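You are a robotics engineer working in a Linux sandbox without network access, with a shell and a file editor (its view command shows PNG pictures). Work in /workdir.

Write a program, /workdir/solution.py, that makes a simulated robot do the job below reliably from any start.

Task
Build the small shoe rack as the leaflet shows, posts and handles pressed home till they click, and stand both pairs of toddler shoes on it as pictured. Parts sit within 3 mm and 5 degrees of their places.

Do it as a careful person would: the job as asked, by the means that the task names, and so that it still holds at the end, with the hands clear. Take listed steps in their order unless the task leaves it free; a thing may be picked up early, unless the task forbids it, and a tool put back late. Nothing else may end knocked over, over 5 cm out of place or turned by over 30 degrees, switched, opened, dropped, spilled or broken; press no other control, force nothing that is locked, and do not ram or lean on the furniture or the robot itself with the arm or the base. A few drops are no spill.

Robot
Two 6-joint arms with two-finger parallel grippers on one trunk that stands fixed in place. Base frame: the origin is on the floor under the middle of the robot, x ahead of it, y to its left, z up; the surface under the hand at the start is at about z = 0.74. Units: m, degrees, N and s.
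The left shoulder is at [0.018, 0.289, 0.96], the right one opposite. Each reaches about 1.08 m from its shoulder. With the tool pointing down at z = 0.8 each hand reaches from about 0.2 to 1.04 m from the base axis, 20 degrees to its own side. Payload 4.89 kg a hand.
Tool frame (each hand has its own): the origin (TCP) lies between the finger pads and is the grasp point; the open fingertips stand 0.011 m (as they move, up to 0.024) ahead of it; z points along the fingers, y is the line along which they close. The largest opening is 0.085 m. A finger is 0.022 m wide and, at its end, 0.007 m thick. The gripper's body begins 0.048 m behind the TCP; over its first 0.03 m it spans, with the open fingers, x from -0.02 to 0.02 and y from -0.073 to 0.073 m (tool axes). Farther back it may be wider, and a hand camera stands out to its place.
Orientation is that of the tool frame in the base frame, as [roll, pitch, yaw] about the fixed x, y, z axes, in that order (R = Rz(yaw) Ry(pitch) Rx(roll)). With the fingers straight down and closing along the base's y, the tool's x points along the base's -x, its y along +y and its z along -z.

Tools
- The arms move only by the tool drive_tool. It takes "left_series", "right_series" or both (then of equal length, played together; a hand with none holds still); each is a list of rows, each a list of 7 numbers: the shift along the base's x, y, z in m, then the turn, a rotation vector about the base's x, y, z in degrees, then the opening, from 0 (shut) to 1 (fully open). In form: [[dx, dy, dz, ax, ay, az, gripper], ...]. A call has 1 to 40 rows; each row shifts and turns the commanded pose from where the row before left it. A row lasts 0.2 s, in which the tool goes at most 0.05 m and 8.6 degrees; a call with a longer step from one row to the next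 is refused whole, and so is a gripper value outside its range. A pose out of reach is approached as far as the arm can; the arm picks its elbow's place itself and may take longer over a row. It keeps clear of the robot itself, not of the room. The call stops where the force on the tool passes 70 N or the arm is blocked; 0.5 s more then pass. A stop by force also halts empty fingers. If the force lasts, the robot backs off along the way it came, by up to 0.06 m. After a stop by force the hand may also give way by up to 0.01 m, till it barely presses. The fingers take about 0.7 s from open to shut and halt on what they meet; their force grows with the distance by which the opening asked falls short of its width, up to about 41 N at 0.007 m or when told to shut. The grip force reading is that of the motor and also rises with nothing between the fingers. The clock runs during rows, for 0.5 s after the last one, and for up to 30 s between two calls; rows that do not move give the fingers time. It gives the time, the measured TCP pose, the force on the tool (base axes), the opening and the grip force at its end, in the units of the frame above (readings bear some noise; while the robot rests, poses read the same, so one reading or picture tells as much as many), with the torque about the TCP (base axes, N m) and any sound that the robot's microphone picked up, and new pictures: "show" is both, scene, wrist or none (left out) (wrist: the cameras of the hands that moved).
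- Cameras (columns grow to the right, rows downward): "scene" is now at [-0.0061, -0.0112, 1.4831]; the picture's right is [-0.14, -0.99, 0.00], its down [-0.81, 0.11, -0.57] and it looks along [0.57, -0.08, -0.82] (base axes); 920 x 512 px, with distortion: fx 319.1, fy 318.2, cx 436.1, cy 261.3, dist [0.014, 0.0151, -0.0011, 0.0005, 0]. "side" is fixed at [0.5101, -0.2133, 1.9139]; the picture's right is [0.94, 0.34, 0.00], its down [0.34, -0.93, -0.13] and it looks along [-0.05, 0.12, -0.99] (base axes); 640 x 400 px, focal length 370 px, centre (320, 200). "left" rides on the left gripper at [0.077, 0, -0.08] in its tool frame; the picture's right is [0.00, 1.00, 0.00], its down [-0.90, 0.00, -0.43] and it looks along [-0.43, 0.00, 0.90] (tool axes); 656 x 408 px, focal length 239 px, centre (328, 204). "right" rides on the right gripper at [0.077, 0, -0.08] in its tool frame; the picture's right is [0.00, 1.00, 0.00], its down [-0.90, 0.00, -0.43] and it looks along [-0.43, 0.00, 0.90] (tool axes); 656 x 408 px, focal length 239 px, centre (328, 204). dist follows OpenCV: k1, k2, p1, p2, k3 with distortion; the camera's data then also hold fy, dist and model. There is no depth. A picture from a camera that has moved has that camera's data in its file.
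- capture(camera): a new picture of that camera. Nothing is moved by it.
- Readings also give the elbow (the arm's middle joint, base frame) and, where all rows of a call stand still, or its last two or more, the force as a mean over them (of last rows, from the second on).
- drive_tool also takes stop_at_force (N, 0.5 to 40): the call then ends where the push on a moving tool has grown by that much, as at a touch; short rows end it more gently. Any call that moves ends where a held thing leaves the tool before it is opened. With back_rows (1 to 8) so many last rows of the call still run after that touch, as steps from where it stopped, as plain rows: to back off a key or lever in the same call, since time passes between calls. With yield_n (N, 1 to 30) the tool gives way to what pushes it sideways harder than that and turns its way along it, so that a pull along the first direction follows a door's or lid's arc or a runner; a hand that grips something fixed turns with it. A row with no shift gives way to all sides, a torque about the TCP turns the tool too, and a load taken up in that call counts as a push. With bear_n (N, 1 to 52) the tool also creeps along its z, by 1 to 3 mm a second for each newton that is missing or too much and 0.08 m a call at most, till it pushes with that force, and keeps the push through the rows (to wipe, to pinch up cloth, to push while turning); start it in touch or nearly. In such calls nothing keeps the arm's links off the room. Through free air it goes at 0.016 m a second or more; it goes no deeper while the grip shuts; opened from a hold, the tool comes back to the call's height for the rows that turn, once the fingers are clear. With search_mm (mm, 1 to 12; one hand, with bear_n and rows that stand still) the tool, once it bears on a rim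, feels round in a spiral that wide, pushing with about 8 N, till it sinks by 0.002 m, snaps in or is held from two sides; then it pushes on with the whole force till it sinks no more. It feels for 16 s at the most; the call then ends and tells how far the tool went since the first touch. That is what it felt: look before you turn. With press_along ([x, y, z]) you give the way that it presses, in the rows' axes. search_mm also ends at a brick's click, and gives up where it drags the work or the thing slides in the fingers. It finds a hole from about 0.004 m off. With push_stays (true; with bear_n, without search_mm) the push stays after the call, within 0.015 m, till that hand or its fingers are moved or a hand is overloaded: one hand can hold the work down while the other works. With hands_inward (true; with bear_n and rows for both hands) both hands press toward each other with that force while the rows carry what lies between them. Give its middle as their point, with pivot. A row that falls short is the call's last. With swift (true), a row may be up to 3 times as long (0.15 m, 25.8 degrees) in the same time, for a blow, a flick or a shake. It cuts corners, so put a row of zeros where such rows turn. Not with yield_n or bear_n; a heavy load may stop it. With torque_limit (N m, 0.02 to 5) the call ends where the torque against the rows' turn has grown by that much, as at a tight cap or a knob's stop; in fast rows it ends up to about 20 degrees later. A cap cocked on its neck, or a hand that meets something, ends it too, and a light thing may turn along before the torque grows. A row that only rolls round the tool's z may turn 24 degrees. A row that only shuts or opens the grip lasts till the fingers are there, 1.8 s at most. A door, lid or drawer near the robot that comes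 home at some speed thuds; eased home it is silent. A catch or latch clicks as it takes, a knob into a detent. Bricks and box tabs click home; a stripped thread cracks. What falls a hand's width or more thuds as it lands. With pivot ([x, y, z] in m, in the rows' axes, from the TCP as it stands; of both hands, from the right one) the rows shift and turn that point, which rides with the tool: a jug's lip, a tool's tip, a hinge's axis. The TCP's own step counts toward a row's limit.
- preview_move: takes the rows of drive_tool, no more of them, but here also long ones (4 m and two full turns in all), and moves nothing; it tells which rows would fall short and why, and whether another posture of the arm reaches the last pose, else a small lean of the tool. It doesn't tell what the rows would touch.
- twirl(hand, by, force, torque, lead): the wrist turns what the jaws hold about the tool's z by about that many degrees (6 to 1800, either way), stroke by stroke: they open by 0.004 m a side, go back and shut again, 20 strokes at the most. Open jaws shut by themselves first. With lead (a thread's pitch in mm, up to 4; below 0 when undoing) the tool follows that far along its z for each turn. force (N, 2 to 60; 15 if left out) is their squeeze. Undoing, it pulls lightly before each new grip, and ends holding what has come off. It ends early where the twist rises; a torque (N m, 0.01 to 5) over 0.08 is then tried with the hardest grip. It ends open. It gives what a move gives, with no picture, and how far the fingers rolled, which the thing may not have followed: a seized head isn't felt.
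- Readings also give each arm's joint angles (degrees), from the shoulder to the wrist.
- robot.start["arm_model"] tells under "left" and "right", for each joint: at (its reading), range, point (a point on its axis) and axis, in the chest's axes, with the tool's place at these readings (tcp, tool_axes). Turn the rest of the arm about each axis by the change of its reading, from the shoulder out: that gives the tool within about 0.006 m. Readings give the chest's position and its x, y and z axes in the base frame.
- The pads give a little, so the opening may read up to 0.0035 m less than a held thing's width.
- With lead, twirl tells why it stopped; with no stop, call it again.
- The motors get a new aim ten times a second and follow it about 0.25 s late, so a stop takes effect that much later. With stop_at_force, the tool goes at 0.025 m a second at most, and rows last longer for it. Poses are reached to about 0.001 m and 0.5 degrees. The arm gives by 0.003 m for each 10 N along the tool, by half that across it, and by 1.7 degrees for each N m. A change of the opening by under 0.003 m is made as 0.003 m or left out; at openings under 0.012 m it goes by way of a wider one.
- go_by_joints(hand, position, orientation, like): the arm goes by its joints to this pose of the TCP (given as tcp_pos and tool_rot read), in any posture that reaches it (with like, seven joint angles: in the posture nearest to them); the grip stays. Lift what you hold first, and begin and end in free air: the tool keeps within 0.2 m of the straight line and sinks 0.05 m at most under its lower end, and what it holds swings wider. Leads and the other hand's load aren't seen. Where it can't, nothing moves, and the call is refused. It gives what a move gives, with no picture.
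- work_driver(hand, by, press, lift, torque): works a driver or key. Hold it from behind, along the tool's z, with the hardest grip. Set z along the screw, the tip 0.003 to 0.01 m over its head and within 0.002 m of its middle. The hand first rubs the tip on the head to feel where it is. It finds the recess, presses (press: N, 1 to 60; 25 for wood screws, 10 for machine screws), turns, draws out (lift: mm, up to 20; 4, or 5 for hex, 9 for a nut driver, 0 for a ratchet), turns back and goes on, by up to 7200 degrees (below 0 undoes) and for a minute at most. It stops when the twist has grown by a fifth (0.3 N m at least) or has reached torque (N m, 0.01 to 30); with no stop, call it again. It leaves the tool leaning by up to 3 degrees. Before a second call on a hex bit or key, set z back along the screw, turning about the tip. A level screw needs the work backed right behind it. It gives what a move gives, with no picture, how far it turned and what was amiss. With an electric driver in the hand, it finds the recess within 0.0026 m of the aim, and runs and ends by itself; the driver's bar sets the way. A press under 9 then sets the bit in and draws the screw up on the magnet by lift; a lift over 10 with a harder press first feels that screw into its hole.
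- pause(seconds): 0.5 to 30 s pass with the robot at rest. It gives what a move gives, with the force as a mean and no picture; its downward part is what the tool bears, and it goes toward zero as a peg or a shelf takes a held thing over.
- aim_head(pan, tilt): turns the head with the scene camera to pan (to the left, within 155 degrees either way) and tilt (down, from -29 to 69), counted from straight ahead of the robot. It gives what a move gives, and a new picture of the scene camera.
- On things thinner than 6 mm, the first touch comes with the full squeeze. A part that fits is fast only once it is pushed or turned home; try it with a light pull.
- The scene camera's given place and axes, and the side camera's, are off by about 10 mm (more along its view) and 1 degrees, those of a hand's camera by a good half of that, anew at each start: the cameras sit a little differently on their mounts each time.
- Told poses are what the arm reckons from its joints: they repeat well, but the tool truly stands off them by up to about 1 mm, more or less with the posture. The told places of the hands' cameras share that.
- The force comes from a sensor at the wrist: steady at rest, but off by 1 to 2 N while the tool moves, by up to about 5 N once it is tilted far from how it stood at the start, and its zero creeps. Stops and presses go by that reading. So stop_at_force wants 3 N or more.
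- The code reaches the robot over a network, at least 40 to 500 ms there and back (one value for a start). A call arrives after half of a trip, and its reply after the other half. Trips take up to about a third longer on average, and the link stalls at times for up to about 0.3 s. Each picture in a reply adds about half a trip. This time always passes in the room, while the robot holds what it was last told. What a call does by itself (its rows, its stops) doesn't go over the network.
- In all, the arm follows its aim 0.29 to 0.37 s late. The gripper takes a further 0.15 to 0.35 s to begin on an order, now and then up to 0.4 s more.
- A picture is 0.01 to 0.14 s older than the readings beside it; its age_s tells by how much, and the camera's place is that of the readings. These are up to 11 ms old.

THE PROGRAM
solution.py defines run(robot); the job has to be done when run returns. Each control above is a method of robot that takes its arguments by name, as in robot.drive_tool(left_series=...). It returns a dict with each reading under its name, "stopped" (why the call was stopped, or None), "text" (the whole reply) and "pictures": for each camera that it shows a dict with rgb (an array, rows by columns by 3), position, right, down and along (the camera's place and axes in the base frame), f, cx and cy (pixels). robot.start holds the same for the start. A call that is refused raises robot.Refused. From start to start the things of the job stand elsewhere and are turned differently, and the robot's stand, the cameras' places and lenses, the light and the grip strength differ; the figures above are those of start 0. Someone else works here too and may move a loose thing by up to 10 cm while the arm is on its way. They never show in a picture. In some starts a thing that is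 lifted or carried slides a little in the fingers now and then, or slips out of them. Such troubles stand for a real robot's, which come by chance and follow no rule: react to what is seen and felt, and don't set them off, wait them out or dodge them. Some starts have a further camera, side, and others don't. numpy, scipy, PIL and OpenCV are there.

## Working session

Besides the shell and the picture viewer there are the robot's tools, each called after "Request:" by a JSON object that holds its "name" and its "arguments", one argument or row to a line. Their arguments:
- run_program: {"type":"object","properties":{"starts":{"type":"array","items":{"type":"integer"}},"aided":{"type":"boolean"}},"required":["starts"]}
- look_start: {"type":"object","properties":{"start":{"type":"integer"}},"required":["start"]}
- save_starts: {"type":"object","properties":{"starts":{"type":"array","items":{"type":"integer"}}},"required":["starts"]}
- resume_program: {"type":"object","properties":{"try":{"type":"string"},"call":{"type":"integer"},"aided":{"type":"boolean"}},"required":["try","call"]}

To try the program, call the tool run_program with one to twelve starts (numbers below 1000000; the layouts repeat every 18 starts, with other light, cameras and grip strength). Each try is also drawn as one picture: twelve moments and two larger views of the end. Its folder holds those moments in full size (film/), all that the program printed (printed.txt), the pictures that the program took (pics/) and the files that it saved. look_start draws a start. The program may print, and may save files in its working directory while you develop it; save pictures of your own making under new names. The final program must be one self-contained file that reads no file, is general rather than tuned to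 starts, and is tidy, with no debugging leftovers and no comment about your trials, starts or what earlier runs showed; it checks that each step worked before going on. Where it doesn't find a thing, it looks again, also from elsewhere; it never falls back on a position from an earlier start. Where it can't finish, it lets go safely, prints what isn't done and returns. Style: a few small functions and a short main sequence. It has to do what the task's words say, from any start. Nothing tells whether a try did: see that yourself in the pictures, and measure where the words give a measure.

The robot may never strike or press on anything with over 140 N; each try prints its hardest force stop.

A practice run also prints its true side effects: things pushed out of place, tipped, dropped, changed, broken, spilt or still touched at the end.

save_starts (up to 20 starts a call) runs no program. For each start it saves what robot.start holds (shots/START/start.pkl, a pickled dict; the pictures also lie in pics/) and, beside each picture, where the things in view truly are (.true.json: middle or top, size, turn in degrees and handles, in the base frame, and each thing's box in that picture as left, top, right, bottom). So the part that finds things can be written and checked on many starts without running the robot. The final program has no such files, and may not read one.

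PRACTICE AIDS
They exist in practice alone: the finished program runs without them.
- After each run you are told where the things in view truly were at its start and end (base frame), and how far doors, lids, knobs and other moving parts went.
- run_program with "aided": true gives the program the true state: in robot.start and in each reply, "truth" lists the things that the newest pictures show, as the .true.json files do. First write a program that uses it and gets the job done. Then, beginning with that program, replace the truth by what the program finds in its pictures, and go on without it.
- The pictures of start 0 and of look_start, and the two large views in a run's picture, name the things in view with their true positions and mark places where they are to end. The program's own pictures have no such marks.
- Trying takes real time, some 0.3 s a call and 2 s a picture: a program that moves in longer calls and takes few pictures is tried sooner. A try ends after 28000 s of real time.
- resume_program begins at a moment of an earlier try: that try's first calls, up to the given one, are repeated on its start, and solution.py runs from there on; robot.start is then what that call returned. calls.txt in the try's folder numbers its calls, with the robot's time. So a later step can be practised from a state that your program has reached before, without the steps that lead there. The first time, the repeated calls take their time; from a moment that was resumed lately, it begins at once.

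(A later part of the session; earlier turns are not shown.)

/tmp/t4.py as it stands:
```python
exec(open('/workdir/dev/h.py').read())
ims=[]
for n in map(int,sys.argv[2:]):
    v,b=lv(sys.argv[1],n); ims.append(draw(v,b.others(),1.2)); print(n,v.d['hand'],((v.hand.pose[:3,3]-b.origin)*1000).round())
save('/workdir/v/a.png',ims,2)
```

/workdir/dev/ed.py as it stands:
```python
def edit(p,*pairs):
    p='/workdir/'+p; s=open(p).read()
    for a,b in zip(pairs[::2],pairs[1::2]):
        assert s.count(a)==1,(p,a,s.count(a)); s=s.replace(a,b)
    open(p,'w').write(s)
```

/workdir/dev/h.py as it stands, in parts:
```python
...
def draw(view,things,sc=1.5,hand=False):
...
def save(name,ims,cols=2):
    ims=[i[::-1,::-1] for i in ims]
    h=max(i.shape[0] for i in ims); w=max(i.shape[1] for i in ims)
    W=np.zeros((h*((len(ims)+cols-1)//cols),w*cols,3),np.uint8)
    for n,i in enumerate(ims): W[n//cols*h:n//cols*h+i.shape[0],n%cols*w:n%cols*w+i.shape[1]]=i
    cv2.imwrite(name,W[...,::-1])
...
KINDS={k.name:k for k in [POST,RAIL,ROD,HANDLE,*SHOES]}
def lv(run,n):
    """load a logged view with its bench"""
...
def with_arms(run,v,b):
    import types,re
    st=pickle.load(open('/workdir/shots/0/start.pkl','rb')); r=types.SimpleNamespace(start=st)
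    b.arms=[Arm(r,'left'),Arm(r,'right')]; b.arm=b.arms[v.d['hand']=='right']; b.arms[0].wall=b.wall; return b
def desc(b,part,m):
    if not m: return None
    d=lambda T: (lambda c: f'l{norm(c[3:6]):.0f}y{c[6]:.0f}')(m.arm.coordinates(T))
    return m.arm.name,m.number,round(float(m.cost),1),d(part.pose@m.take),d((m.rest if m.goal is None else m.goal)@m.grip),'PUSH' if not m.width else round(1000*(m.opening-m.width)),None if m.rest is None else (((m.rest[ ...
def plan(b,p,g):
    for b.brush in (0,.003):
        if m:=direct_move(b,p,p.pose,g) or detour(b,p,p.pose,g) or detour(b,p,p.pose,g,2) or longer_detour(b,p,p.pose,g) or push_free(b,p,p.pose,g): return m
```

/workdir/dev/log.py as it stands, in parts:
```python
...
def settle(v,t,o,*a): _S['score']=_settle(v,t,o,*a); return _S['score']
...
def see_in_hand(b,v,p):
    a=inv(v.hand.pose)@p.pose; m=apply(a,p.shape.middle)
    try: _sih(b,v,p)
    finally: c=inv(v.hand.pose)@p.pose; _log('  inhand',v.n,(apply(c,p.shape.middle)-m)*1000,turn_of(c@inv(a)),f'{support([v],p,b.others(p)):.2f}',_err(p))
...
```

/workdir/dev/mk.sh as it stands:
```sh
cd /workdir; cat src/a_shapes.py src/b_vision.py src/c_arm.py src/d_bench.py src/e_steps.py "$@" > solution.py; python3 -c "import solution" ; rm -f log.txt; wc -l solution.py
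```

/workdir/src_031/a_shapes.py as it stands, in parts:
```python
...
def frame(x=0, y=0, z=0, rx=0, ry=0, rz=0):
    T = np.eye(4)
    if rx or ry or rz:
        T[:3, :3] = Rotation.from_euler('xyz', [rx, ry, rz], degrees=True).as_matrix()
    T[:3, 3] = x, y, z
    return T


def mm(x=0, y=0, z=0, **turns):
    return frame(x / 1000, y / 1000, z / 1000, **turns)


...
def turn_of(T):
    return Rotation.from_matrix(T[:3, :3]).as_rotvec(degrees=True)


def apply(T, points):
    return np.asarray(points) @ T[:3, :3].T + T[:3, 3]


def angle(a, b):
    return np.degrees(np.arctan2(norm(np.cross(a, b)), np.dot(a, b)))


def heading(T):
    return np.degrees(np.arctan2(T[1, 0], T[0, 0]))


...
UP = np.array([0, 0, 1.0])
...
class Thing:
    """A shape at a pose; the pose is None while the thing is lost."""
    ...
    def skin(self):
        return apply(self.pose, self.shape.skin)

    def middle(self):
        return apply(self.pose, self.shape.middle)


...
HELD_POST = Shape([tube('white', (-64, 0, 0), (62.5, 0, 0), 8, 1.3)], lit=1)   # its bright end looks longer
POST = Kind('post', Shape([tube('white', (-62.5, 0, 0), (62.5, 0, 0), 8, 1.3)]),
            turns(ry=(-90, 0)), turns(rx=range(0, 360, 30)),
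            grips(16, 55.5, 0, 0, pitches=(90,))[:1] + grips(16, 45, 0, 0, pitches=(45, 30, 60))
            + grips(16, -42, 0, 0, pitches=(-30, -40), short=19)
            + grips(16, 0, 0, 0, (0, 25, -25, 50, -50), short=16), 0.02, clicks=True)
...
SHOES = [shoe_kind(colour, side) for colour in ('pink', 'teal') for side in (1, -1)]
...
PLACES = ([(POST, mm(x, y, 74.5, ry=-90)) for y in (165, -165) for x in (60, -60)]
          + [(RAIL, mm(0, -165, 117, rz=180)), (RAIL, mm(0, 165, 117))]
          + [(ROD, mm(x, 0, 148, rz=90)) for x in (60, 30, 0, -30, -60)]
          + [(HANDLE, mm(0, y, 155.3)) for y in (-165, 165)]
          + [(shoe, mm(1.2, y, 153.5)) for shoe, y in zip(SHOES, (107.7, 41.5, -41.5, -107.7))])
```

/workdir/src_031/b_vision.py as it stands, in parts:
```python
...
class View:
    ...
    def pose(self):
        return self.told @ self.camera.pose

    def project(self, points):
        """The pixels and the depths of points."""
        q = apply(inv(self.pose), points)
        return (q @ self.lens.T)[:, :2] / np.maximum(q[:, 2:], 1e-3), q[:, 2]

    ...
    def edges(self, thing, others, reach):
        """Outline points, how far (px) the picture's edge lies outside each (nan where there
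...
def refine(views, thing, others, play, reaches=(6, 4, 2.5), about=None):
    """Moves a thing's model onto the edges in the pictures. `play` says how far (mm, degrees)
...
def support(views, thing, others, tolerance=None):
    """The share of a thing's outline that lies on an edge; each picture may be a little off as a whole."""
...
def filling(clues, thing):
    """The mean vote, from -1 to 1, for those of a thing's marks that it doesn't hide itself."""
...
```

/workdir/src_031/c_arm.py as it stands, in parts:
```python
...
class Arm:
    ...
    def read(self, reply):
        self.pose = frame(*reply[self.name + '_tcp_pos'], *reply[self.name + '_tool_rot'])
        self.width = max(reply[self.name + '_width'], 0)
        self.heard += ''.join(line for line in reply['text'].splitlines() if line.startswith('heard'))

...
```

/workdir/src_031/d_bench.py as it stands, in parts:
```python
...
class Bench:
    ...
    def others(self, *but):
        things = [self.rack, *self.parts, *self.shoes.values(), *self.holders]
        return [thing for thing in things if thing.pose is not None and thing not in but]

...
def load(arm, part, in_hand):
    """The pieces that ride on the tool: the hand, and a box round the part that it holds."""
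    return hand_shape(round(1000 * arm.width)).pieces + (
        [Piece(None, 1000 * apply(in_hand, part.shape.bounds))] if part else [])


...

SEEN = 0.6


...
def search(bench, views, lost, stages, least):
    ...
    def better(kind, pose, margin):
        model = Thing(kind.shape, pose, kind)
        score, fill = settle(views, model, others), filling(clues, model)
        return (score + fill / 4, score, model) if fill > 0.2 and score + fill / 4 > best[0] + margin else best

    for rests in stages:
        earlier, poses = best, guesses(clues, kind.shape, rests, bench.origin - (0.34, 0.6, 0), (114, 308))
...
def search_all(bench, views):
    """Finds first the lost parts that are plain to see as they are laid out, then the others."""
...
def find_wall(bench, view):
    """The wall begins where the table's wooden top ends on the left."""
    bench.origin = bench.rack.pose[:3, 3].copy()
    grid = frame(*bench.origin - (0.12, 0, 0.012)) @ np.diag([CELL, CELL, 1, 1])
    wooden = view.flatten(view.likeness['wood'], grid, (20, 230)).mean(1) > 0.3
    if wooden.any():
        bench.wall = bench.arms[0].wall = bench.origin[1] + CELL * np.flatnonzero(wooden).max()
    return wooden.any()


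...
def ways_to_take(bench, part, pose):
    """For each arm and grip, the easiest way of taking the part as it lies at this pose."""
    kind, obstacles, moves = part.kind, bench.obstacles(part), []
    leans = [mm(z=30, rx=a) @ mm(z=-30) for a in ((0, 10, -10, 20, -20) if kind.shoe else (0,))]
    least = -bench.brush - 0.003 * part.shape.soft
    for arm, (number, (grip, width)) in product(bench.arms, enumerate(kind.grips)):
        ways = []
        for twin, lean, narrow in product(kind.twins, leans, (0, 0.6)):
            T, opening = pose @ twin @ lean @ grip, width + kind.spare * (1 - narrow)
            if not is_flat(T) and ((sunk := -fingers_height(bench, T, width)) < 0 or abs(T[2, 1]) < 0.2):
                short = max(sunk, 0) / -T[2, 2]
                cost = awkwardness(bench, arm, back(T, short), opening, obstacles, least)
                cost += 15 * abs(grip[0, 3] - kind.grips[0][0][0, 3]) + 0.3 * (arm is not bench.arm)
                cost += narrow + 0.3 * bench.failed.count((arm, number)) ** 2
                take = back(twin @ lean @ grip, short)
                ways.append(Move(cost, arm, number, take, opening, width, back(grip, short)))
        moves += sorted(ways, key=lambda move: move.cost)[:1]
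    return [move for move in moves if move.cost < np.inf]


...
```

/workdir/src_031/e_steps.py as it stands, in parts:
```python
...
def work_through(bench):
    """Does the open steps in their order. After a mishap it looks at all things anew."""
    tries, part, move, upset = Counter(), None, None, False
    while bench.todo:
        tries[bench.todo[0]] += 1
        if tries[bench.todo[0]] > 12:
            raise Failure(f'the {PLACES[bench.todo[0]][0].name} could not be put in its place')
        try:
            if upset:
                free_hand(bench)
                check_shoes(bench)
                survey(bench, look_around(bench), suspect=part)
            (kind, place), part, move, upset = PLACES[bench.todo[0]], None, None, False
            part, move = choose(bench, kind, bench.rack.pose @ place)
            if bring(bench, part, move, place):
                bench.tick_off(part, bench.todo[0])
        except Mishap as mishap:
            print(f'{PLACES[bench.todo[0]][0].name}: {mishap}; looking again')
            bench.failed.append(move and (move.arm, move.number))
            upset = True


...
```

```bash
cd /workdir; python - <<'E'
exec(open('/workdir/dev/ed.py').read())
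edit('src/d_bench.py',
"""        score, fill = settle(views, model, others), filling(clues, model)
        return (score + fill / 4, score, model) if fill > 0.2 and score + fill / 4 > best[0] + margin else best
""",
"""        score, fill = settle(views, model, others), filling(clues, model)
        merit = score + fill / 4 - 20 * max(bench.origin[2] - MAT - model.skin()[:, 2].min(), 0)
        return (merit, score, model) if fill > 0.2 and merit > best[0] + margin else best
""",
"""SEEN = 0.6
""",
"""SEEN = 0.6    # the share of its outline by which a thing counts as seen
MAT = 0.012   # the mat's thickness; nothing can lie lower than the table under it
""",
"(0.12, 0, 0.012)","(0.12, 0, MAT)",
"""    leans = [mm(z=30, rx=a) @ mm(z=-30) for a in ((0, 10, -10, 20, -20) if kind.shoe else (0,))]
""",
"""    roll = np.degrees(np.arctan2(pose[2, 1], pose[2, 2]))   # a shoe rights itself between the fingers
    leans = [mm(z=30, rx=a) @ mm(z=-30) for a in (range(-50, 51, 10) if kind.shoe else [0])
             if min(abs(a), abs(a + roll)) < 21]
""")
edit('src/e_steps.py',
"""            (kind, place), part, move, upset = PLACES[bench.todo[0]], None, None, False
""",
"""            (kind, place), move, upset = PLACES[bench.todo[0]], None, False
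            part = next(part for part in bench.parts if part.kind is kind)   # the suspect, if none is chosen
""")
E
cat > /tmp/q4.py <<'E'
exec(open('/workdir/dev/h.py').read())
import time
def show(t,b): return (t.middle()*1000).round(), round(heading(t.pose)), round(angle(t.pose[:3,2],UP)), round(1000*(t.skin()[:,2].min()-b.origin[2]))
def views_of(run,ns,ref):
    cams={}
    for k in range(ref,ref+14):
        v=lv(run,k)[0]; cams.setdefault(v.d['hand'],v.camera)
    vs=[lv(run,k)[0] for k in ns]
    for o in vs: o.camera=cams[o.d['hand']]
    return vs
if sys.argv[1]=='a':
    v,b=lv('031_start153',77); with_arms('',v,b)
    p=next(p for p in b.parts if p.kind is SHOES[0]); goal=b.rack.pose@PLACES[13][1]
    t0=time.time(); print('153',show(p,b),desc(b,p,plan(b,p,goal)),round(time.time()-t0,1))
    for ns in (range(72,78),range(78,84),range(84,90)):
        vs=[lv('031_start153',k)[0] for k in ns]; p.pose=None; t0=time.time(); search_all(b,vs); print('  research',show(p,b),round(time.time()-t0),desc(b,p,plan(b,p,goal)))
else:
  for run in ('031_start153','031_start135','031_start117','028_start99'):
    v,b=lv(run,16); with_arms('',v,b); vs=views_of(run,[1,10,11,12,13,14,15],16)
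    ps=[p for p in b.parts if p.kind.shoe=='pink']; print(run,'as run',[show(p,b) for p in ps])
    for p in ps: p.pose=None
    t0=time.time(); search_all(b,vs); print('   now',[show(p,b) for p in ps],round(time.time()-t0))
E
export OMP_NUM_THREADS=1; python /tmp/q4.py a > /tmp/qa.txt 2>&1 & OMP_NUM_THREADS=1 python /tmp/q4.py b; wait; cat /tmp/qa.txt
```

```text
Still running in the background as job /tmp/bash_jobs.1000/926ec3312d7c (pid 15093).
```

```bash
cat /tmp/bash_jobs.1000/926ec3312d7c/stdout /tmp/qa.txt; top -bn1 | head -12
```

```text
153 (array([691., 457., 770.]), -24, 35, -23) ('left', 2, 1.6, 'l11y-23', 'l12y-0', 22, None) 0.3
  research (array([688., 450., 784.]), -21, 12, -5) 85 ('left', 0, 0.8, 'l8y-21', 'l0y-0', 22, None)
  research (array([688., 451., 783.]), -22, 19, -8) 86 ('left', 0, 1.0, 'l11y-22', 'l0y-0', 22, None)
  research (array([687., 447., 784.]), -22, 4, -4) 91 ('left', 0, 0.8, 'l7y-21', 'l0y-0', 22, None)
top - 18:32:12 up 19:53,  0 users,  load average: 1.10, 1.17, 1.00
Tasks: 82 total, 2 running, 80 sleep, 0 d-sleep, 0 stopped, 0 zombie
%Cpu(s): 48.8 us,  2.4 sy,  0.0 ni, 43.9 id,  2.4 wa,  0.0 hi,  0.0 si,  2.4 st 
MiB Mem :   3984.7 total,   3138.3 free,    675.6 used,    444.3 buff/cache     
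MiB Swap:      0.0 total,      0.0 free,      0.0 used.   3309.2 avail Mem 

  PID USER      PR  NI    VIRT    RES    SHR S  %CPU  %MEM     TIME+ COMMAND
15098 agent     20   0  625840 325012  49924 R  94.1   8.0   9:26.84 python3.13
  440 root      20   0   31244  25692   5644 S   5.0   0.6  11:05.09 python3.13
    1 root      10 -10   67816  14560   9888 S   0.0   0.4   5:03.52 process_a+
    2 root      20   0       0      0      0 S   0.0   0.0   0:00.02 kthreadd
    3 root      20   0       0      0      0 S   0.0   0.0   0:00.00 pool_work+
```

```bash
cd /workdir; grep -A14 "MOVE left teal" runs/031_start128/log.txt | cut -c1-140 | head -40; tail -16 runs/031_start128/log.txt | cut -c1-140; echo; for r in runs/02[58]_* runs/031_*; do awk '/confirm (left|right) (pink|teal)/{s=1} /confirm (rod|end|handle|post)/{s=0} /in_place/&&s{print $0}' $r/log.txt; done | python -c "
import sys,re,numpy as np
Y=[]
for l in sys.stdin:
    m=re.findall(r'\[([-\d\. e]+)\]',l.split('in_place')[1]); a=[list(map(float,x.split())) for x in m]; Y.append(a[0]+a[1])
Y=np.array(Y); print(len(Y),Y.mean(0).round(2),Y.std(0).round(2)); print(np.sort(abs(Y[:,5]))[-15:]); print(np.sort(np.linalg.norm(Y[:,3:],axis=1))[-15:].round(1))"; grep -B12 -A6 "not where" runs/031_start135/log.txt | cut -c1-150 | head -50; cat runs/031_start135/printed.txt
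```

```text
[225 t563] MOVE left teal shoe left 3.1 [ 35.8 470.6  32.7] l21y-99 l25y-0 
[226 t570]    WRIST 75
[227 t570]   confirm left teal shoe [70] True 0.86 
[229 t574]   confirm left teal shoe [71] True 0.95 
[229 t574]   confirm left teal shoe [70, 71] True 0.92 
[231 t582]   picked w37.6 [ 0.1 -0.4 -0.1]
[233 t590]   inhand 72 [-0.3  0.1  1.1] [0.4 0.9 0.1] 0.82 
[233 t590]   confirm rack [72] True 0.95 
[234 t593]   lower 4 gap 3.9 [-1.4, -0.2, 0.7]
[234 t593]   seat True  [-1.4, -0.2, 0.7]
[238 t599]   confirm rack [73] True 0.95 
[238 t599]   confirm left teal shoe [73] True 0.76 
[238 t599]   in_place True [-0.2 -0.6 -0. ] [ 0.   0.  -2.9]
[238 t599] DONE left teal shoe
[238 t599] MOVE right teal shoe left 1.4 [-183.4  285.6   33.7] l3y6 l0y0 
[252 t628]   confirm right teal shoe [77] True 0.76 
[252 t628]   in_place True [-0.1  0.7 -0. ] [ 0.   0.  -0.1]
[252 t628] DONE right teal shoe
[254 t632]   confirm rack [78] True 0.94 
[254 t632]   confirm left pink shoe [78] True 0.81 
[254 t632]   in_place True [-0.4 -0.1 -0. ] [ 0.   0.1 -0.1]
[257 t640]   confirm rack [79] True 0.98 
[257 t640]   confirm right pink shoe [79] True 0.75 
[257 t640]   in_place True [ 1.3 -0.6 -0. ] [-0.   0.  -0.1]
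[259 t642]   confirm rack [80] True 0.96 
[259 t642]   confirm left teal shoe [80] True 0.78 
[259 t642]   in_place True [ 0.2 -0.7 -0. ] [ 0.   0.  -3.1]
[261 t645]   confirm rack [81] True 0.96 
[261 t645]   confirm right teal shoe [81] True 0.82 
[261 t645]   in_place True [0.2 0.7 0. ] [-0.  -0.  -0.1]
[262 t649] END cpu 133

303 [-0.03  0.04  0.    0.    0.    0.05] [0.82 0.79 0.02 0.01 0.02 1.1 ]
[2.  2.  2.1 2.1 2.3 2.3 2.4 2.8 2.9 2.9 3.  3.1 3.1 4.1 5.6]
[2.  2.  2.1 2.1 2.3 2.3 2.4 2.8 2.9 2.9 3.  3.1 3.1 4.1 5.6]
[56 t162]   lower 20 gap 21.8 [-0.3, 0.2, -0.7]
[57 t180]    ! ['the left tool went since the first touch: [0.0002, -0.001, -0.0012]']
[57 t180]   seat False  [-0.8, 0.8, 9.3]
[60 t184]   inhand 22 [ 5.8  0.8 -2.3] [-0.   6.7  0. ] 0.46 
[60 t184]   confirm rack [22] True 0.97 
[61 t188]   lower 4 gap 10.5 [0.9, 0.2, 1.2]
[62 t191]   lower 15 gap 10.2 [1.2, -0.4, 1.4]
[63 t193]   lower 20 gap 8.7 [0.0, 0.0, -0.4]
[64 t211]    ! ['the left tool went since the first touch: [-0.0018, -0.0017, -0.0031]']
[65 t212]   seat True  [-4.6, 0.2, 17.3]
[69 t219]   confirm rack [23] True 0.96 
[69 t219]   confirm post [23] False 0.50 
[69 t219] MISHAP the post is not where it was let go
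[84 t245]   search post 1 []
[84 t245]   search post 5 [('post', array([-101.5,  136.1,   21.9]), -7, 14, '')]
[84 t245]   survey 29 lost []
[84 t245] MOVE post right 0.4 [-101.5  136.1   21.9] l14y-6 l0y90 ('via', array([-108.4,   11.7,    8. ]))
[86 t276]   confirm post [30] True 0.91 
[88 t279]   confirm post [31] True 0.95 
post: the post is not where it was let go; looking again
```

```bash
cd /workdir; sed -n 33,75p runs/031_start135/log.txt | cut -c1-170; cat /tmp/bash_jobs.1000/926ec3312d7c/stdout; python /tmp/t4.py 031_start135 21 22 23 24
```

```text
[45 t134] DONE post
[45 t134] MOVE post left 0.0 [-225.9   37.7   62.5] l0y1 l0y-0 
[47 t141]   confirm post [19] True 0.74 
[49 t144]   confirm post [20] True 0.81 
[49 t144]   confirm post [19, 20] True 0.88 
[51 t150]   picked w16.1 [-0.1  0.3  0.5]
[53 t154]   inhand 21 [ 5.6  1.  -1.1] [-0.   6.6 -0. ] 0.60 
[53 t154]   confirm rack [21] True 0.97 
[54 t158]   lower 4 gap 22.4 [0.0, 0.3, 1.1]
[55 t160]   lower 15 gap 22.3 [-0.3, -0.1, 0.5]
[56 t162]   lower 20 gap 21.8 [-0.3, 0.2, -0.7]
[57 t180]    ! ['the left tool went since the first touch: [0.0002, -0.001, -0.0012]']
[57 t180]   seat False  [-0.8, 0.8, 9.3]
[60 t184]   inhand 22 [ 5.8  0.8 -2.3] [-0.   6.7  0. ] 0.46 
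[60 t184]   confirm rack [22] True 0.97 
[61 t188]   lower 4 gap 10.5 [0.9, 0.2, 1.2]
[62 t191]   lower 15 gap 10.2 [1.2, -0.4, 1.4]
[63 t193]   lower 20 gap 8.7 [0.0, 0.0, -0.4]
[64 t211]    ! ['the left tool went since the first touch: [-0.0018, -0.0017, -0.0031]']
[65 t212]   seat True  [-4.6, 0.2, 17.3]
[69 t219]   confirm rack [23] True 0.96 
[69 t219]   confirm post [23] False 0.50 
[69 t219] MISHAP the post is not where it was let go
[84 t245]   search post 1 []
[84 t245]   search post 5 [('post', array([-101.5,  136.1,   21.9]), -7, 14, '')]
[84 t245]   survey 29 lost []
[84 t245] MOVE post right 0.4 [-101.5  136.1   21.9] l14y-6 l0y90 ('via', array([-108.4,   11.7,    8. ]))
[86 t276]   confirm post [30] True 0.91 
[88 t279]   confirm post [31] True 0.95 
[88 t279]   confirm post [30, 31] True 0.97 
[91 t286]   picked w15.6 [ 0.4 -0.7  2.5]
[93 t296]   lower 3 gap 3.0 [-0.5, 0.1, 0.8]
[97 t304]   confirm rack [32] True 0.98 
[97 t304]   confirm post [32] True 0.89 
[97 t304]   in_place False [ -66.5  111.1 -120.1] [ 0.3 90.   0.3]
[97 t304] MOVE post right 5.2 [-108.    9.    8.] l30y90 l60y-0 
[99 t311]   confirm post [33] True 0.89 
[101 t314]   confirm post [34] True 0.95 
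[101 t314]   confirm post [33, 34] True 0.96 
[103 t320]   picked w15.6 [-0.7 -0.8  0.2]
[105 t329]   inhand 35 [-2.2 -0.  -0.4] [-0.  -0.3 -0. ] 0.58 
[105 t329]   confirm rack [35] True 0.98 
[106 t333]   lower 4 gap 1.2 [1.2, 1.1, 1.9]
21 left [-60. 166. 166.]
22 left [-60. 164. 165.]
23 left [-74. 166. 247.]
24 left [-130.   40.  300.]
```

View /workdir/v/a.png

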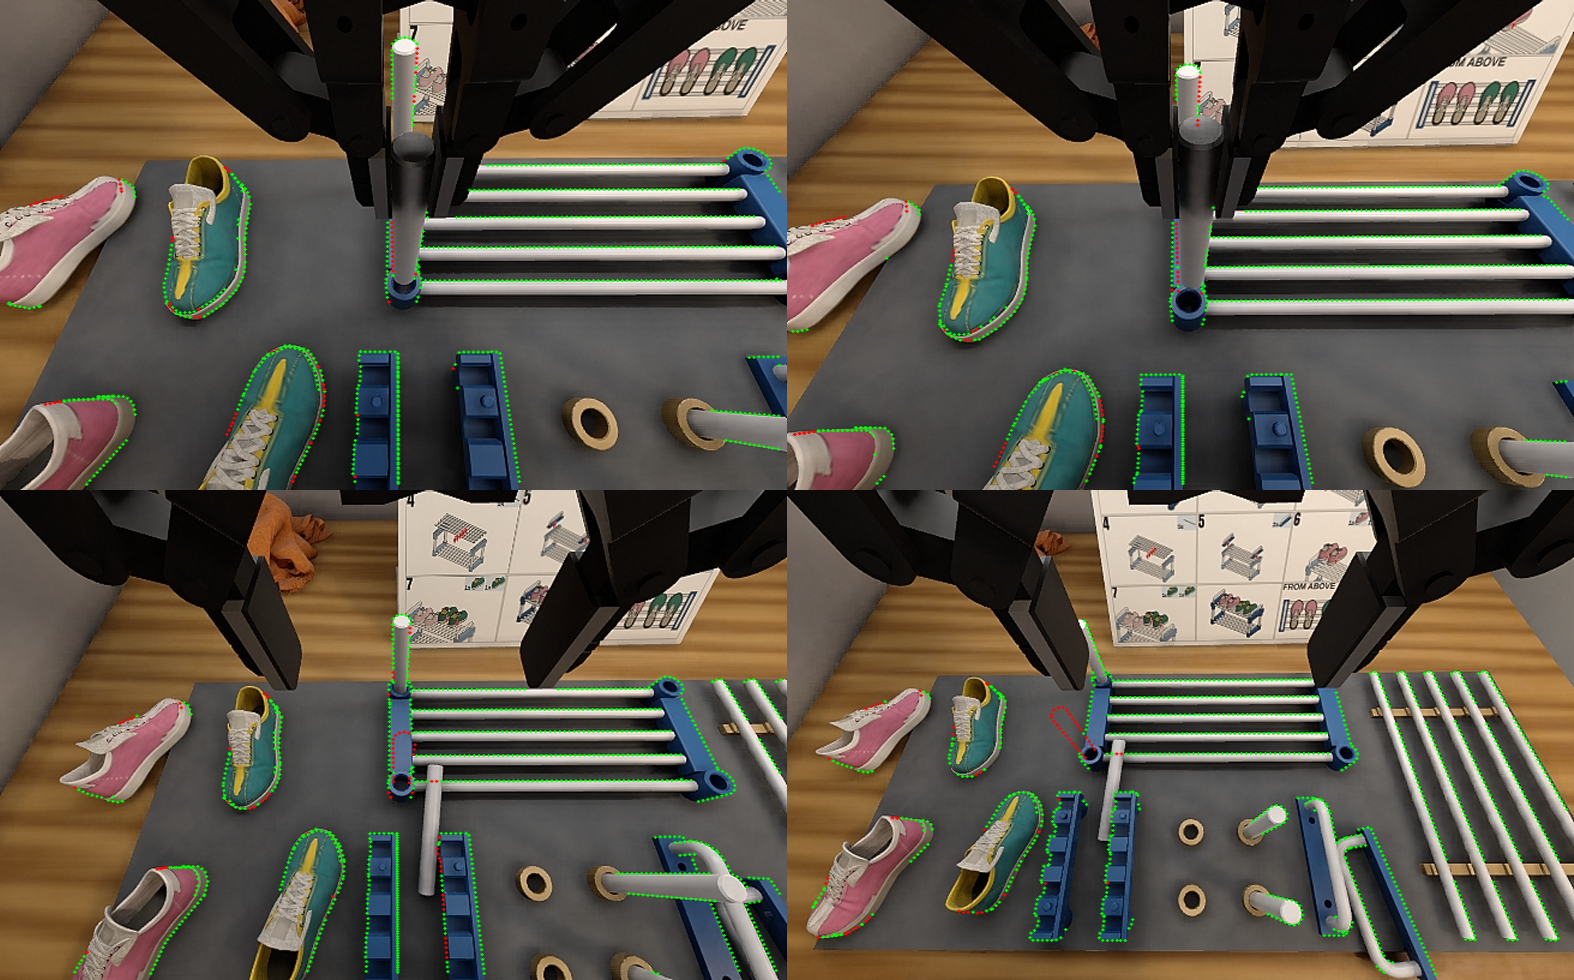

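```bash
cd /workdir; cat /tmp/bash_jobs.1000/926ec3312d7c/stdout; cat > /tmp/q5.py <<'E'
import glob,re,numpy as np
rows=[]
for f in sorted(glob.glob('/workdir/runs/0*/log.txt')):
    L=open(f).read().splitlines(); kind=None
    if int(f.split('/')[3][:3])<15: continue
    for i,l in enumerate(L):
        if ' MOVE ' in l: kind=l.split(' MOVE ')[1].split()[0]; mv=l
        if 'inhand' in l and kind=='post':
            m=re.findall(r'\[([-\d\. e]+)\]',l.split('inhand')[1]); n=int(l.split('inhand')[1].split()[0])
            a=[list(map(float,x.split())) for x in m[:2]]; s=float(l.split('inhand')[1].split(']')[2].split()[0])
            nxt=next((x for x in L[i+1:i+9] if 'seat' in x or 'MISHAP' in x),'')
            rows.append((f.split('/')[3],n,a[0],a[1][1],s,' '.join(mv.split()[-2:]),nxt.split(']',1)[-1][:30]))
print(len(rows)); S=np.array([r[4] for r in rows]); print(np.percentile(S,(1,5,10,25,50)))
for r in rows:
    if abs(r[3])>1.5 or r[4]<0.55 or 'snap' not in r[6]: print(r)
E
python /tmp/q5.py
```

```text
312
[0.3511 0.4855 0.601  0.72   0.79  ]
('015_start37', 24, [-4.6, 0.1, -1.0], 0.2, 0.67, 'l0y-3 l0y-1', '   seat False  [-1.1, -0.5, 8.')
('015_start37', 25, [-0.8, 0.6, -0.5], 0.2, 0.47, 'l0y-3 l0y-1', '   seat False  [-0.4, -0.1, 6.')
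('015_start37', 26, [0.0, 0.0, 0.0], -0.0, 0.43, 'l0y-3 l0y-1', '   seat False  [0.3, -0.6, 0.7')
('015_start37', 35, [0.0, 0.0, 0.0], 0.0, 0.35, 'l45y-2 l45y89', '   seat False  [0.9, -0.7, 2.8')
('015_start37', 36, [1.9, -0.4, 0.2], 0.0, 0.5, 'l45y-2 l45y89', '   seat False  [1.1, 0.6, 5.2]')
('015_start37', 37, [1.2, -0.0, 0.1], 0.0, 0.45, 'l45y-2 l45y89', '   seat False  [-3.5, 0.9, 5.3')
('015_start37', 46, [1.0, -0.2, -0.0], -0.1, 0.71, 'l30y-3 l60y-91', '   seat True  [-1.9, 0.5, 26.9')
('015_start37', 58, [0.0, 0.0, 0.0], 0.0, 0.22, 'l1y-5 l0y-1', '   seat False  [1.4, -0.2, 6.8')
('015_start37', 59, [1.7, -0.8, 0.1], 0.1, 0.46, 'l1y-5 l0y-1', '   seat True  [-0.4, -0.3, 13.')
('015_start39', 33, [4.7, 0.6, 0.7], 0.0, 0.8, 'l3y-1 l0y-0', '   seat False  [0.0, 0.5, 2.1]')
('015_start42', 24, [-4.3, -0.0, -1.0], 0.2, 0.54, 'l0y1 l0y0', '   seat False  [-0.5, 1.1, 6.6')
('015_start42', 25, [0.0, 0.0, 0.0], -0.0, 0.35, 'l0y1 l0y0', '   seat False  [1.3, 0.1, 6.4]')
('015_start42', 26, [0.0, 0.0, 0.0], -0.0, 0.35, 'l0y1 l0y0', '   seat False  [-0.2, 0.8, 8.3')
('015_start42', 49, [2.0, 0.5, 0.1], 0.0, 0.83, 'l30y0 l60y60', '   seat True  [-2.1, 0.8, 22.6')
('015_start42', 61, [-0.4, 0.3, -0.2], 0.1, 0.57, 'l0y4 l0y0', '   seat True  [-1.8, -1.7, 29.')
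('019_start44', 21, [1.0, 0.1, 0.5], 0.3, 0.46, 'l1y2 l0y0', '   seat True heard: snap [-4.2')
('019_start52', 38, [1.7, 0.0, -0.1], 0.1, 0.8, 'l30y0 l60y-59', '   seat True  [-3.5, 1.7, 18.0')
('019_start52', 45, [4.4, -0.1, 1.2], 2.7, 0.76, 'l30y0 l60y61', '   seat True heard: snap [-3.4')
('019_start61', 21, [4.2, 1.2, 1.2], 3.5, 0.56, 'l0y-0 l0y1', '   seat False  [1.0, -1.3, 7.7')
('019_start61', 22, [-3.1, -0.3, -0.6], -3.1, 0.48, 'l0y-0 l0y1', '   seat True heard: snap [-5.3')
('020_start72', 40, [10.5, -0.6, -0.8], 11.8, 0.88, 'l0y1 l0y-0', '   seat True  [3.2, 0.0, 1.9]')
('020_start72', 53, [-2.3, -0.4, -0.0], -2.9, 0.8, 'l3y-8 l0y-0', '   seat True heard: snap [-3.0')
('020_start76', 32, [-0.1, 0.1, -0.5], -0.1, 0.76, 'l47y11 l0y-0', '   seat True  [-1.5, -1.4, 16.')
('020_start76', 69, [-2.9, 0.5, -2.8], 0.2, 0.68, 'l30y-90 l60y1', '   seat True  [-0.7, -2.8, 20.')
('020_start79', 26, [0.2, 0.5, 2.0], -2.0, 0.76, 'l1y7 l0y1', '   seat True heard: snap [-1.6')
('020_start81', 38, [0.0, 0.0, 0.0], -0.0, 0.49, 'l30y90 l60y-0', '   seat True  [-1.4, 2.9, 16.0')
('020_start81', 51, [3.3, 0.5, 2.5], 3.3, 0.81, 'l30y1 l60y-60', '   seat True  [0.5, -2.4, 15.8')
('020_start81', 58, [-2.5, 0.7, -1.3], -0.1, 0.45, 'l30y90 l60y-0', '   seat True heard: snap [0.7,')
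('020_start82', 29, [-2.3, 0.5, -3.3], 0.3, 0.38, 'l30y-90 l60y-0', '   seat True  [-2.5, 0.4, 17.5')
('020_start82', 36, [-2.9, -0.2, -3.4], 0.2, 0.45, 'l30y90 l60y-0', '   seat True heard: snap [-0.2')
('020_start83', 186, [-11.3, -0.2, -0.9], -11.9, 0.62, 'l0y-1 l0y0', ' MISHAP the rack is no longer ')
('025_start85', 21, [0.1, 0.0, -0.3], -0.0, 0.5, 'l0y-1 l0y1', '   seat True heard: snap [-2.0')
('025_start86', 21, [-0.2, 0.1, -0.5], -0.1, 0.36, 'l0y-1 l0y0', '   seat True heard: snap [-1.6')
('025_start91', 21, [0.2, 0.3, -0.3], 0.0, 0.54, 'l0y-0 l0y-1', '   seat True heard: snap [-4.9')
('028_start98', 21, [-0.3, 0.2, -0.6], -0.1, 0.52, 'l0y-1 l0y0', '   seat True heard: snap [-0.8')
('028_start99', 21, [0.0, 0.2, 2.3], -2.1, 0.58, 'l0y-2 l0y-0', '   seat True heard: snap [-3.2')
('031_start135', 21, [5.6, 1.0, -1.1], 6.6, 0.6, 'l0y1 l0y-0', '   seat False  [-0.8, 0.8, 9.3')
('031_start135', 22, [5.8, 0.8, -2.3], 6.7, 0.46, 'l0y1 l0y-0', '   seat True  [-4.6, 0.2, 17.3')
('031_start135', 35, [-2.2, -0.0, -0.4], -0.3, 0.58, 'l30y90 l60y-0', '   seat True  [0.0, 0.0, 20.9]')
('031_start153', 21, [-0.2, -0.5, -0.6], -0.1, 0.48, 'l0y-1 l0y-0', '   seat True heard: snap [-5.8')
```

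```bash
cd /workdir; cat > /tmp/q6.py <<'E'
exec(open('/workdir/dev/h.py').read())
ims=[]
for run,n in (('031_start135',21),('031_start153',21),('028_start99',21),('025_start86',21),('019_start61',21),('031_start135',18)):
    v,b=lv(run,n); tool=v.hand.pose
    p=min((p for p in b.parts if p.kind is POST),key=lambda p:norm(p.middle()-tool[:3,3])); others=b.others(p)
    about=frame(*(tool-p.pose)[:3,3])@p.pose; res=[]
    for tip in (0,3,-3,7,-7,12,-12):
        m=Thing(HELD_POST,tool@frame(ry=tip)@inv(tool)@p.pose); refine([v],m,others,(4,1,2,.1,1,.2),(10,6,4,2.5),about)
        res.append((round(turn_of(inv(tool)@m.pose@inv(inv(tool)@p.pose))[1],1),round(support([v],m,others),2),m))
    print(run,[r[:2] for r in res])
    c=v.project(apply(p.pose,[(-0.04,0,0)]))[0][0]; x,y=int(c[0]),int(c[1]); sc=6
    for m in (None,res[0][2],max(res,key=lambda r:r[1])[2]):
        im=draw(v,[],sc); 
        if m:
            P,miss,_=v.edges(m,others,3)
            for a,k in zip((v.project(P)[0]+.5)*sc-.5,miss): cv2.circle(im,tuple(np.round(a).astype(int).tolist()),3,(0,255,0) if abs(k)<1.5 else (255,0,0),-1)
        ims.append(im[(y-35)*sc:(y+45)*sc,(x-22)*sc:(x+22)*sc])
save('/workdir/v/a.png',ims,6)
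E
python /tmp/q6.py;  cat /tmp/bash_jobs.1000/926ec3312d7c/stdout
```

```text
031_start135 [(np.float64(-0.1), np.float64(0.48)), (np.float64(2.8), np.float64(0.54)), (np.float64(-2.1), np.float64(0.55)), (np.float64(6.6), np.float64(0.57)), (np.float64(-6.9), np.float64(0.11)), (np.float64(12.0), np.float64(0.4)), (np.float64(-12.0), np.float64(0.0))]
031_start153 [(np.float64(-0.1), np.float64(0.57)), (np.float64(3.6), np.float64(0.53)), (np.float64(-2.0), np.float64(0.63)), (np.float64(6.5), np.float64(0.46)), (np.float64(-7.0), np.float64(0.19)), (np.float64(12.0), np.float64(0.33)), (np.float64(-11.9), np.float64(0.17))]
028_start99 [(np.float64(0.0), np.float64(0.58)), (np.float64(2.8), np.float64(0.6)), (np.float64(-2.1), np.float64(0.67)), (np.float64(6.7), np.float64(0.57)), (np.float64(-6.9), np.float64(0.04)), (np.float64(11.9), np.float64(0.47)), (np.float64(-12.0), np.float64(0.17))]
025_start86 [(np.float64(-0.1), np.float64(0.5)), (np.float64(3.0), np.float64(0.41)), (np.float64(-2.1), np.float64(0.52)), (np.float64(6.7), np.float64(0.55)), (np.float64(-6.9), np.float64(0.04)), (np.float64(12.0), np.float64(0.45)), (np.float64(-12.0), np.float64(0.0))]
019_start61 [(np.float64(-0.5), np.float64(0.48)), (np.float64(3.5), np.float64(0.61)), (np.float64(-2.4), np.float64(0.46)), (np.float64(6.5), np.float64(0.57)), (np.float64(-6.9), np.float64(0.04)), (np.float64(11.9), np.float64(0.42)), (np.float64(-12.0), np.float64(0.0))]
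031_start135 [(np.float64(-0.1), np.float64(0.81)), (np.float64(2.6), np.float64(0.78)), (np.float64(-2.0), np.float64(0.83)), (np.float64(6.4), np.float64(0.7)), (np.float64(-6.8), np.float64(0.3)), (np.float64(11.9), np.float64(0.34)), (np.float64(-12.0), np.float64(0.19))]
031_start153 as run [(array([691., 456., 771.]), -23, 38, -23), (array([497., 378., 785.]), 150, 2, -1)]
   now [(array([687., 446., 784.]), -21, 3, -2), (array([497., 378., 785.]), 150, 2, -1)] 182
031_start135 as run [(array([689., 453., 778.]), -23, 15, -13), (array([497., 379., 783.]), 149, 1, 0)]
   now [(array([689., 453., 778.]), -23, 15, -13), (array([497., 379., 783.]), 149, 1, 0)] 235
031_start117 as run [(array([687., 450., 781.]), -22, 9, -6), (array([495., 377., 787.]), 149, 7, 2)]
   now [(array([687., 450., 781.]), -22, 9, -6), (array([495., 377., 787.]), 149, 7, 2)] 113
028_start99 as run [(array([686., 451., 782.]), -24, 14, -10), (array([496., 379., 785.]), 150, 2, 0)]
   now [(array([686., 451., 782.]), -24, 14, -10), (array([496., 379., 785.]), 150, 2, 0)] 111
153 (array([691., 457., 770.]), -24, 35, -23) ('left', 2, 1.6, 'l11y-23', 'l12y-0', 22, None) 0.3
  research (array([688., 450., 784.]), -21, 12, -5) 85 ('left', 0, 0.8, 'l8y-21', 'l0y-0', 22, None)
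  research (array([688., 451., 783.]), -22, 19, -8) 86 ('left', 0, 1.0, 'l11y-22', 'l0y-0', 22, None)
  research (array([687., 447., 784.]), -22, 4, -4) 91 ('left', 0, 0.8, 'l7y-21', 'l0y-0', 22, None)
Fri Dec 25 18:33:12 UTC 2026
```

View /workdir/v/a.png

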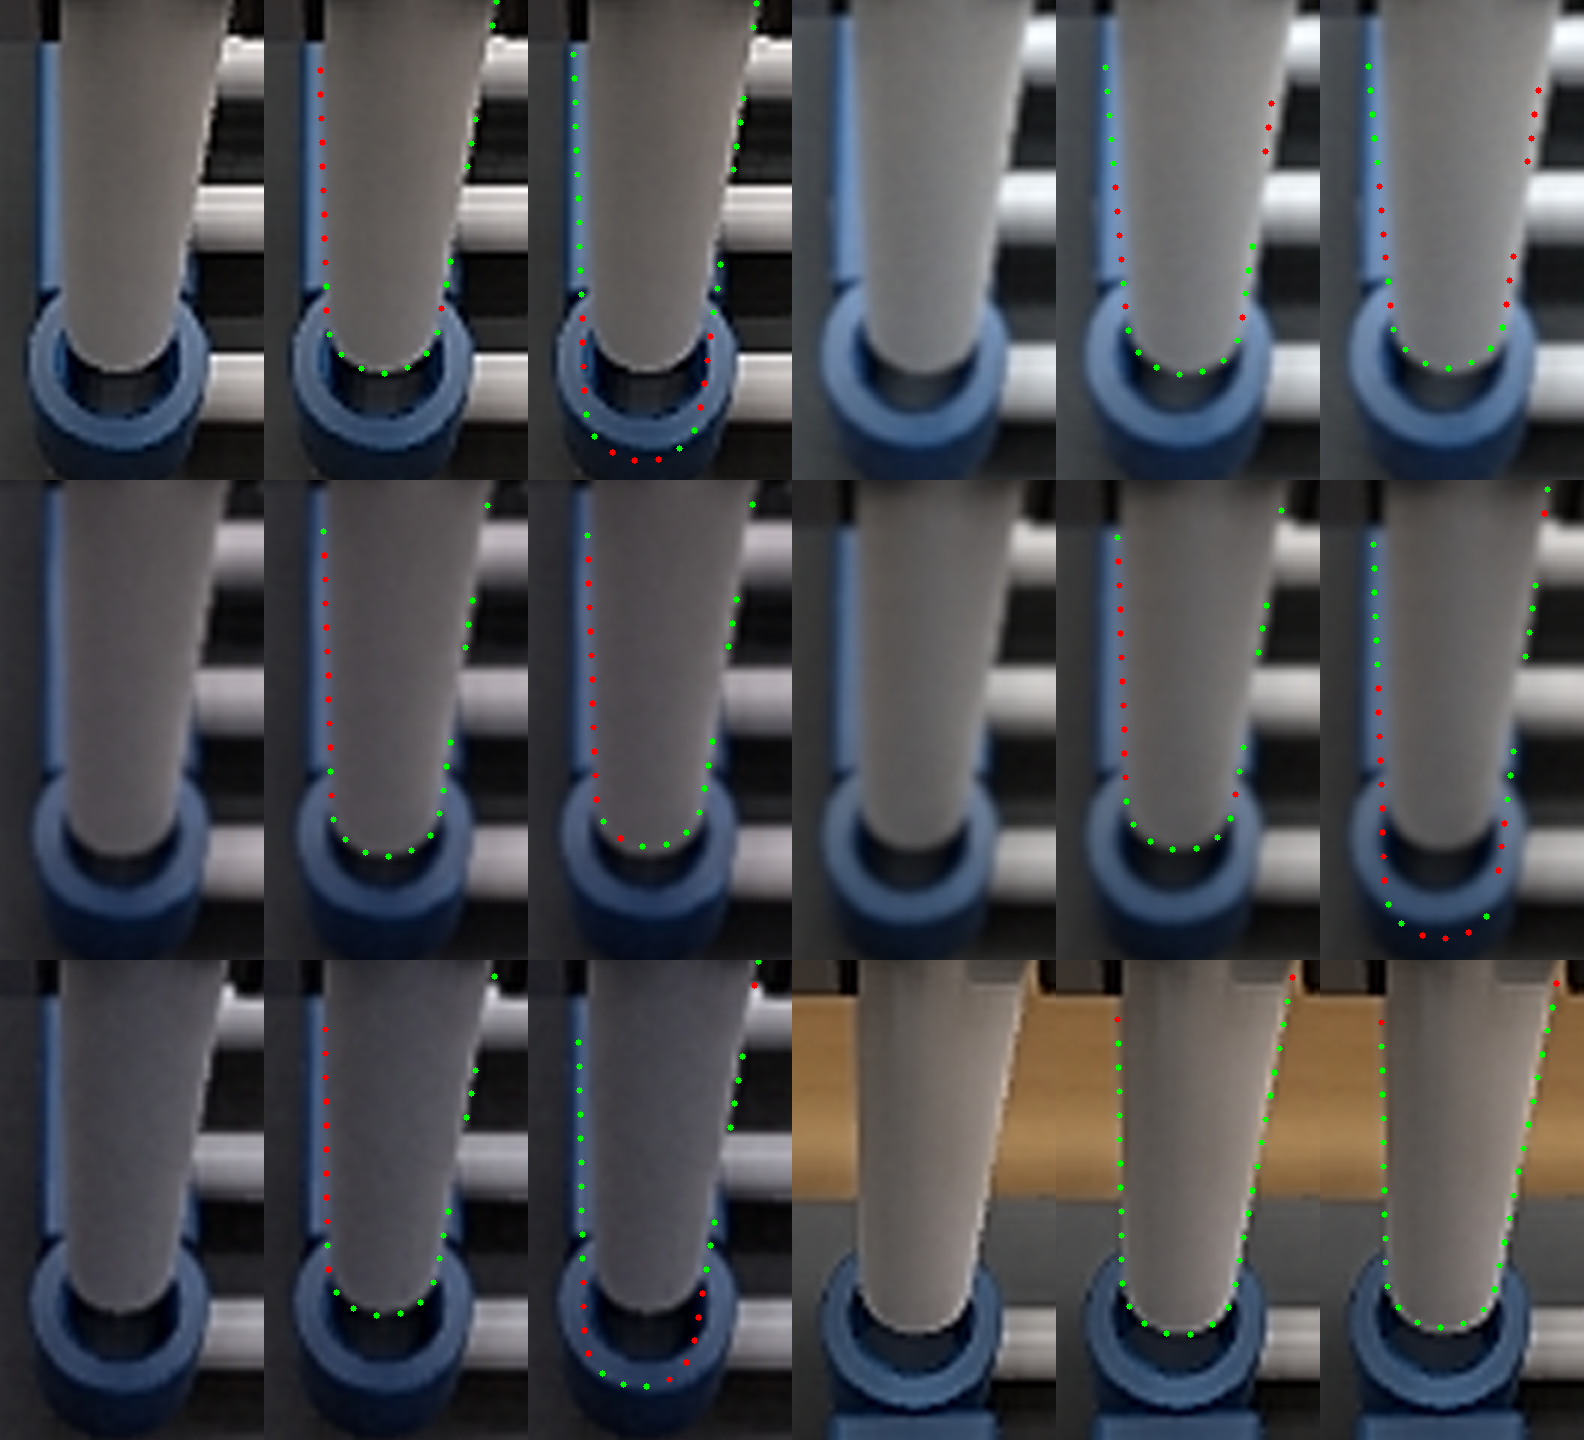

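```bash
cd /workdir; cat > /tmp/q7.py <<'E'
exec(open('/workdir/dev/h.py').read())
import re
def retint(v,k):
    r,g,b=(v.rgb/v.camera.grey).transpose(2,0,1); v.tint['white']=np.minimum(r-k*(b-r),b) if k else np.minimum(r,b)
out=[]
part=int(sys.argv[1]); files=[f for f in sorted(glob.glob('/workdir/runs/0*/log.txt')) if int(f.split('/')[3][:3]) in (19,20,25,28,31)]
for f in files[part::2]:
    run=f.split('/')[3]; L=open(f).read().splitlines(); kind=None; c=Counter()
    for i,l in enumerate(L):
        if ' MOVE ' in l: kind=next(k for k in KINDS if l.split(' MOVE ')[1].startswith(k))
        if 'inhand' in l and kind in ('post','rod','handle'):
            c[kind]+=1
            if kind!='post' and c[kind]>1: continue
            n=int(l.split('inhand')[1].split()[0])
            try: v,b=lv(run,n)
            except Exception as e: continue
            tool=v.hand.pose; ps=[p for p in b.parts if p.kind.name==kind and p.pose is not None]
            p=min(ps,key=lambda p:norm(p.middle()-tool[:3,3])); P=p.pose; R=b.rack.pose; row=[run,n,kind,next((x for x in L[i+1:i+9] if 'seat' in x or 'MISHAP' in x),'').split(']',1)[-1][:26]]
            for k in (0,0.5):
                retint(v,k); p.pose=P; b.rack.pose=R
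                try: see_in_hand(b,v,p)
                except Mishap: pass
                e=(-.0625,0,0) if kind=='post' else p.shape.middle
                d=(apply(inv(tool)@p.pose,e)-apply(inv(tool)@P,e))*1000; s=support([v],p,b.others(p))
                sr=settle([v],b.rack,b.others(b.rack))
                row+=[np.r_[d,turn_of(inv(tool)@p.pose@inv(inv(tool)@P))[1],s,(b.rack.pose-R)[:2,3]*1000,sr]]
            out.append(row)
            if time.process_time()>200: break
    if time.process_time()>200: break
pickle.dump(out,open(f'/tmp/q7_{part}.pkl','wb'))
E
export OMP_NUM_THREADS=1; python /tmp/q7.py 0 & python /tmp/q7.py 1; wait; cat > /tmp/q8.py <<'E'
import pickle,numpy as np
np.set_printoptions(precision=2,suppress=True,linewidth=200)
R=pickle.load(open('/tmp/q7_0.pkl','rb'))+pickle.load(open('/tmp/q7_1.pkl','rb'))
print(len({r[0] for r in R}),max(r[0] for r in R))
for kind in ('post','rod','handle'):
    A=np.array([r[4] for r in R if r[2]==kind]); B=np.array([r[5] for r in R if r[2]==kind])
    print(kind,len(A)); print(' old med',np.median(A,0),'mad',np.median(abs(A-np.median(A,0)),0),'p5',np.percentile(A[:,[4,7]],5,axis=0)); print(' new med',np.median(B,0),'mad',np.median(abs(B-np.median(B,0)),0),'p5',np.percentile(B[:,[4,7]],5,axis=0))
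for r in R:
    if abs(r[4]-r[5])[[0,1,2,5,6]].max()>1: print(r[:4],r[4],r[5])
E
python /tmp/q8.py
```

```text
60 031_start153
post 249
 old med [ 0.16  0.02 -0.5  -0.01  0.8   0.17  0.02  0.98] mad [0.24 0.21 0.16 0.05 0.03 0.33 0.34 0.01] p5 [0.55 0.92]
 new med [ 0.16  0.02 -0.5  -0.    0.81  0.18  0.01  0.98] mad [0.24 0.21 0.15 0.05 0.03 0.33 0.35 0.01] p5 [0.64 0.92]
rod 56
 old med [ 0.01 -0.04 -0.35  0.03  0.97 -0.11  0.04  0.98] mad [0.02 0.36 0.38 0.09 0.   0.29 0.53 0.  ] p5 [0.94 0.97]
 new med [ 0.   -0.04 -0.39  0.02  0.97 -0.12  0.04  0.98] mad [0.02 0.37 0.4  0.1  0.   0.28 0.53 0.  ] p5 [0.94 0.97]
handle 56
 old med [ 0.22 -0.11 -0.6   0.78  0.89  0.14 -0.14  0.98] mad [0.4  0.34 0.29 0.21 0.04 0.22 0.41 0.01] p5 [0.77 0.96]
 new med [ 0.3  -0.12 -0.64  0.78  0.89  0.14 -0.14  0.98] mad [0.35 0.34 0.27 0.21 0.04 0.22 0.42 0.01] p5 [0.77 0.96]
['031_start135', 21, 'post', '   seat False  [-0.8, 0.8,'] [12.79  1.01 -1.48  6.59  0.6  -0.   -0.09  0.97] [-0.36  0.16 -0.66 -0.14  0.54 -0.   -0.12  0.97]
['031_start135', 22, 'post', '   seat True  [-4.6, 0.2, '] [13.    0.82 -3.54  6.7   0.46  0.22 -0.06  0.97] [-7.91 -0.99 -1.15 -3.45  0.8   0.22 -0.09  0.97]
['019_start61', 21, 'post', '   seat False  [1.0, -1.3,'] [ 7.99  1.28  1.08  3.47  0.56  1.2  -0.61  0.92] [-1.91  0.28 -1.36 -0.46  0.67  1.2  -0.55  0.93]
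['028_start99', 21, 'post', '   seat True heard: snap ['] [-2.26  0.17  2.26 -2.07  0.58  0.1   0.5   0.96] [ 0.35  0.26 -0.31  0.04  0.67  0.11  0.51  0.97]
```

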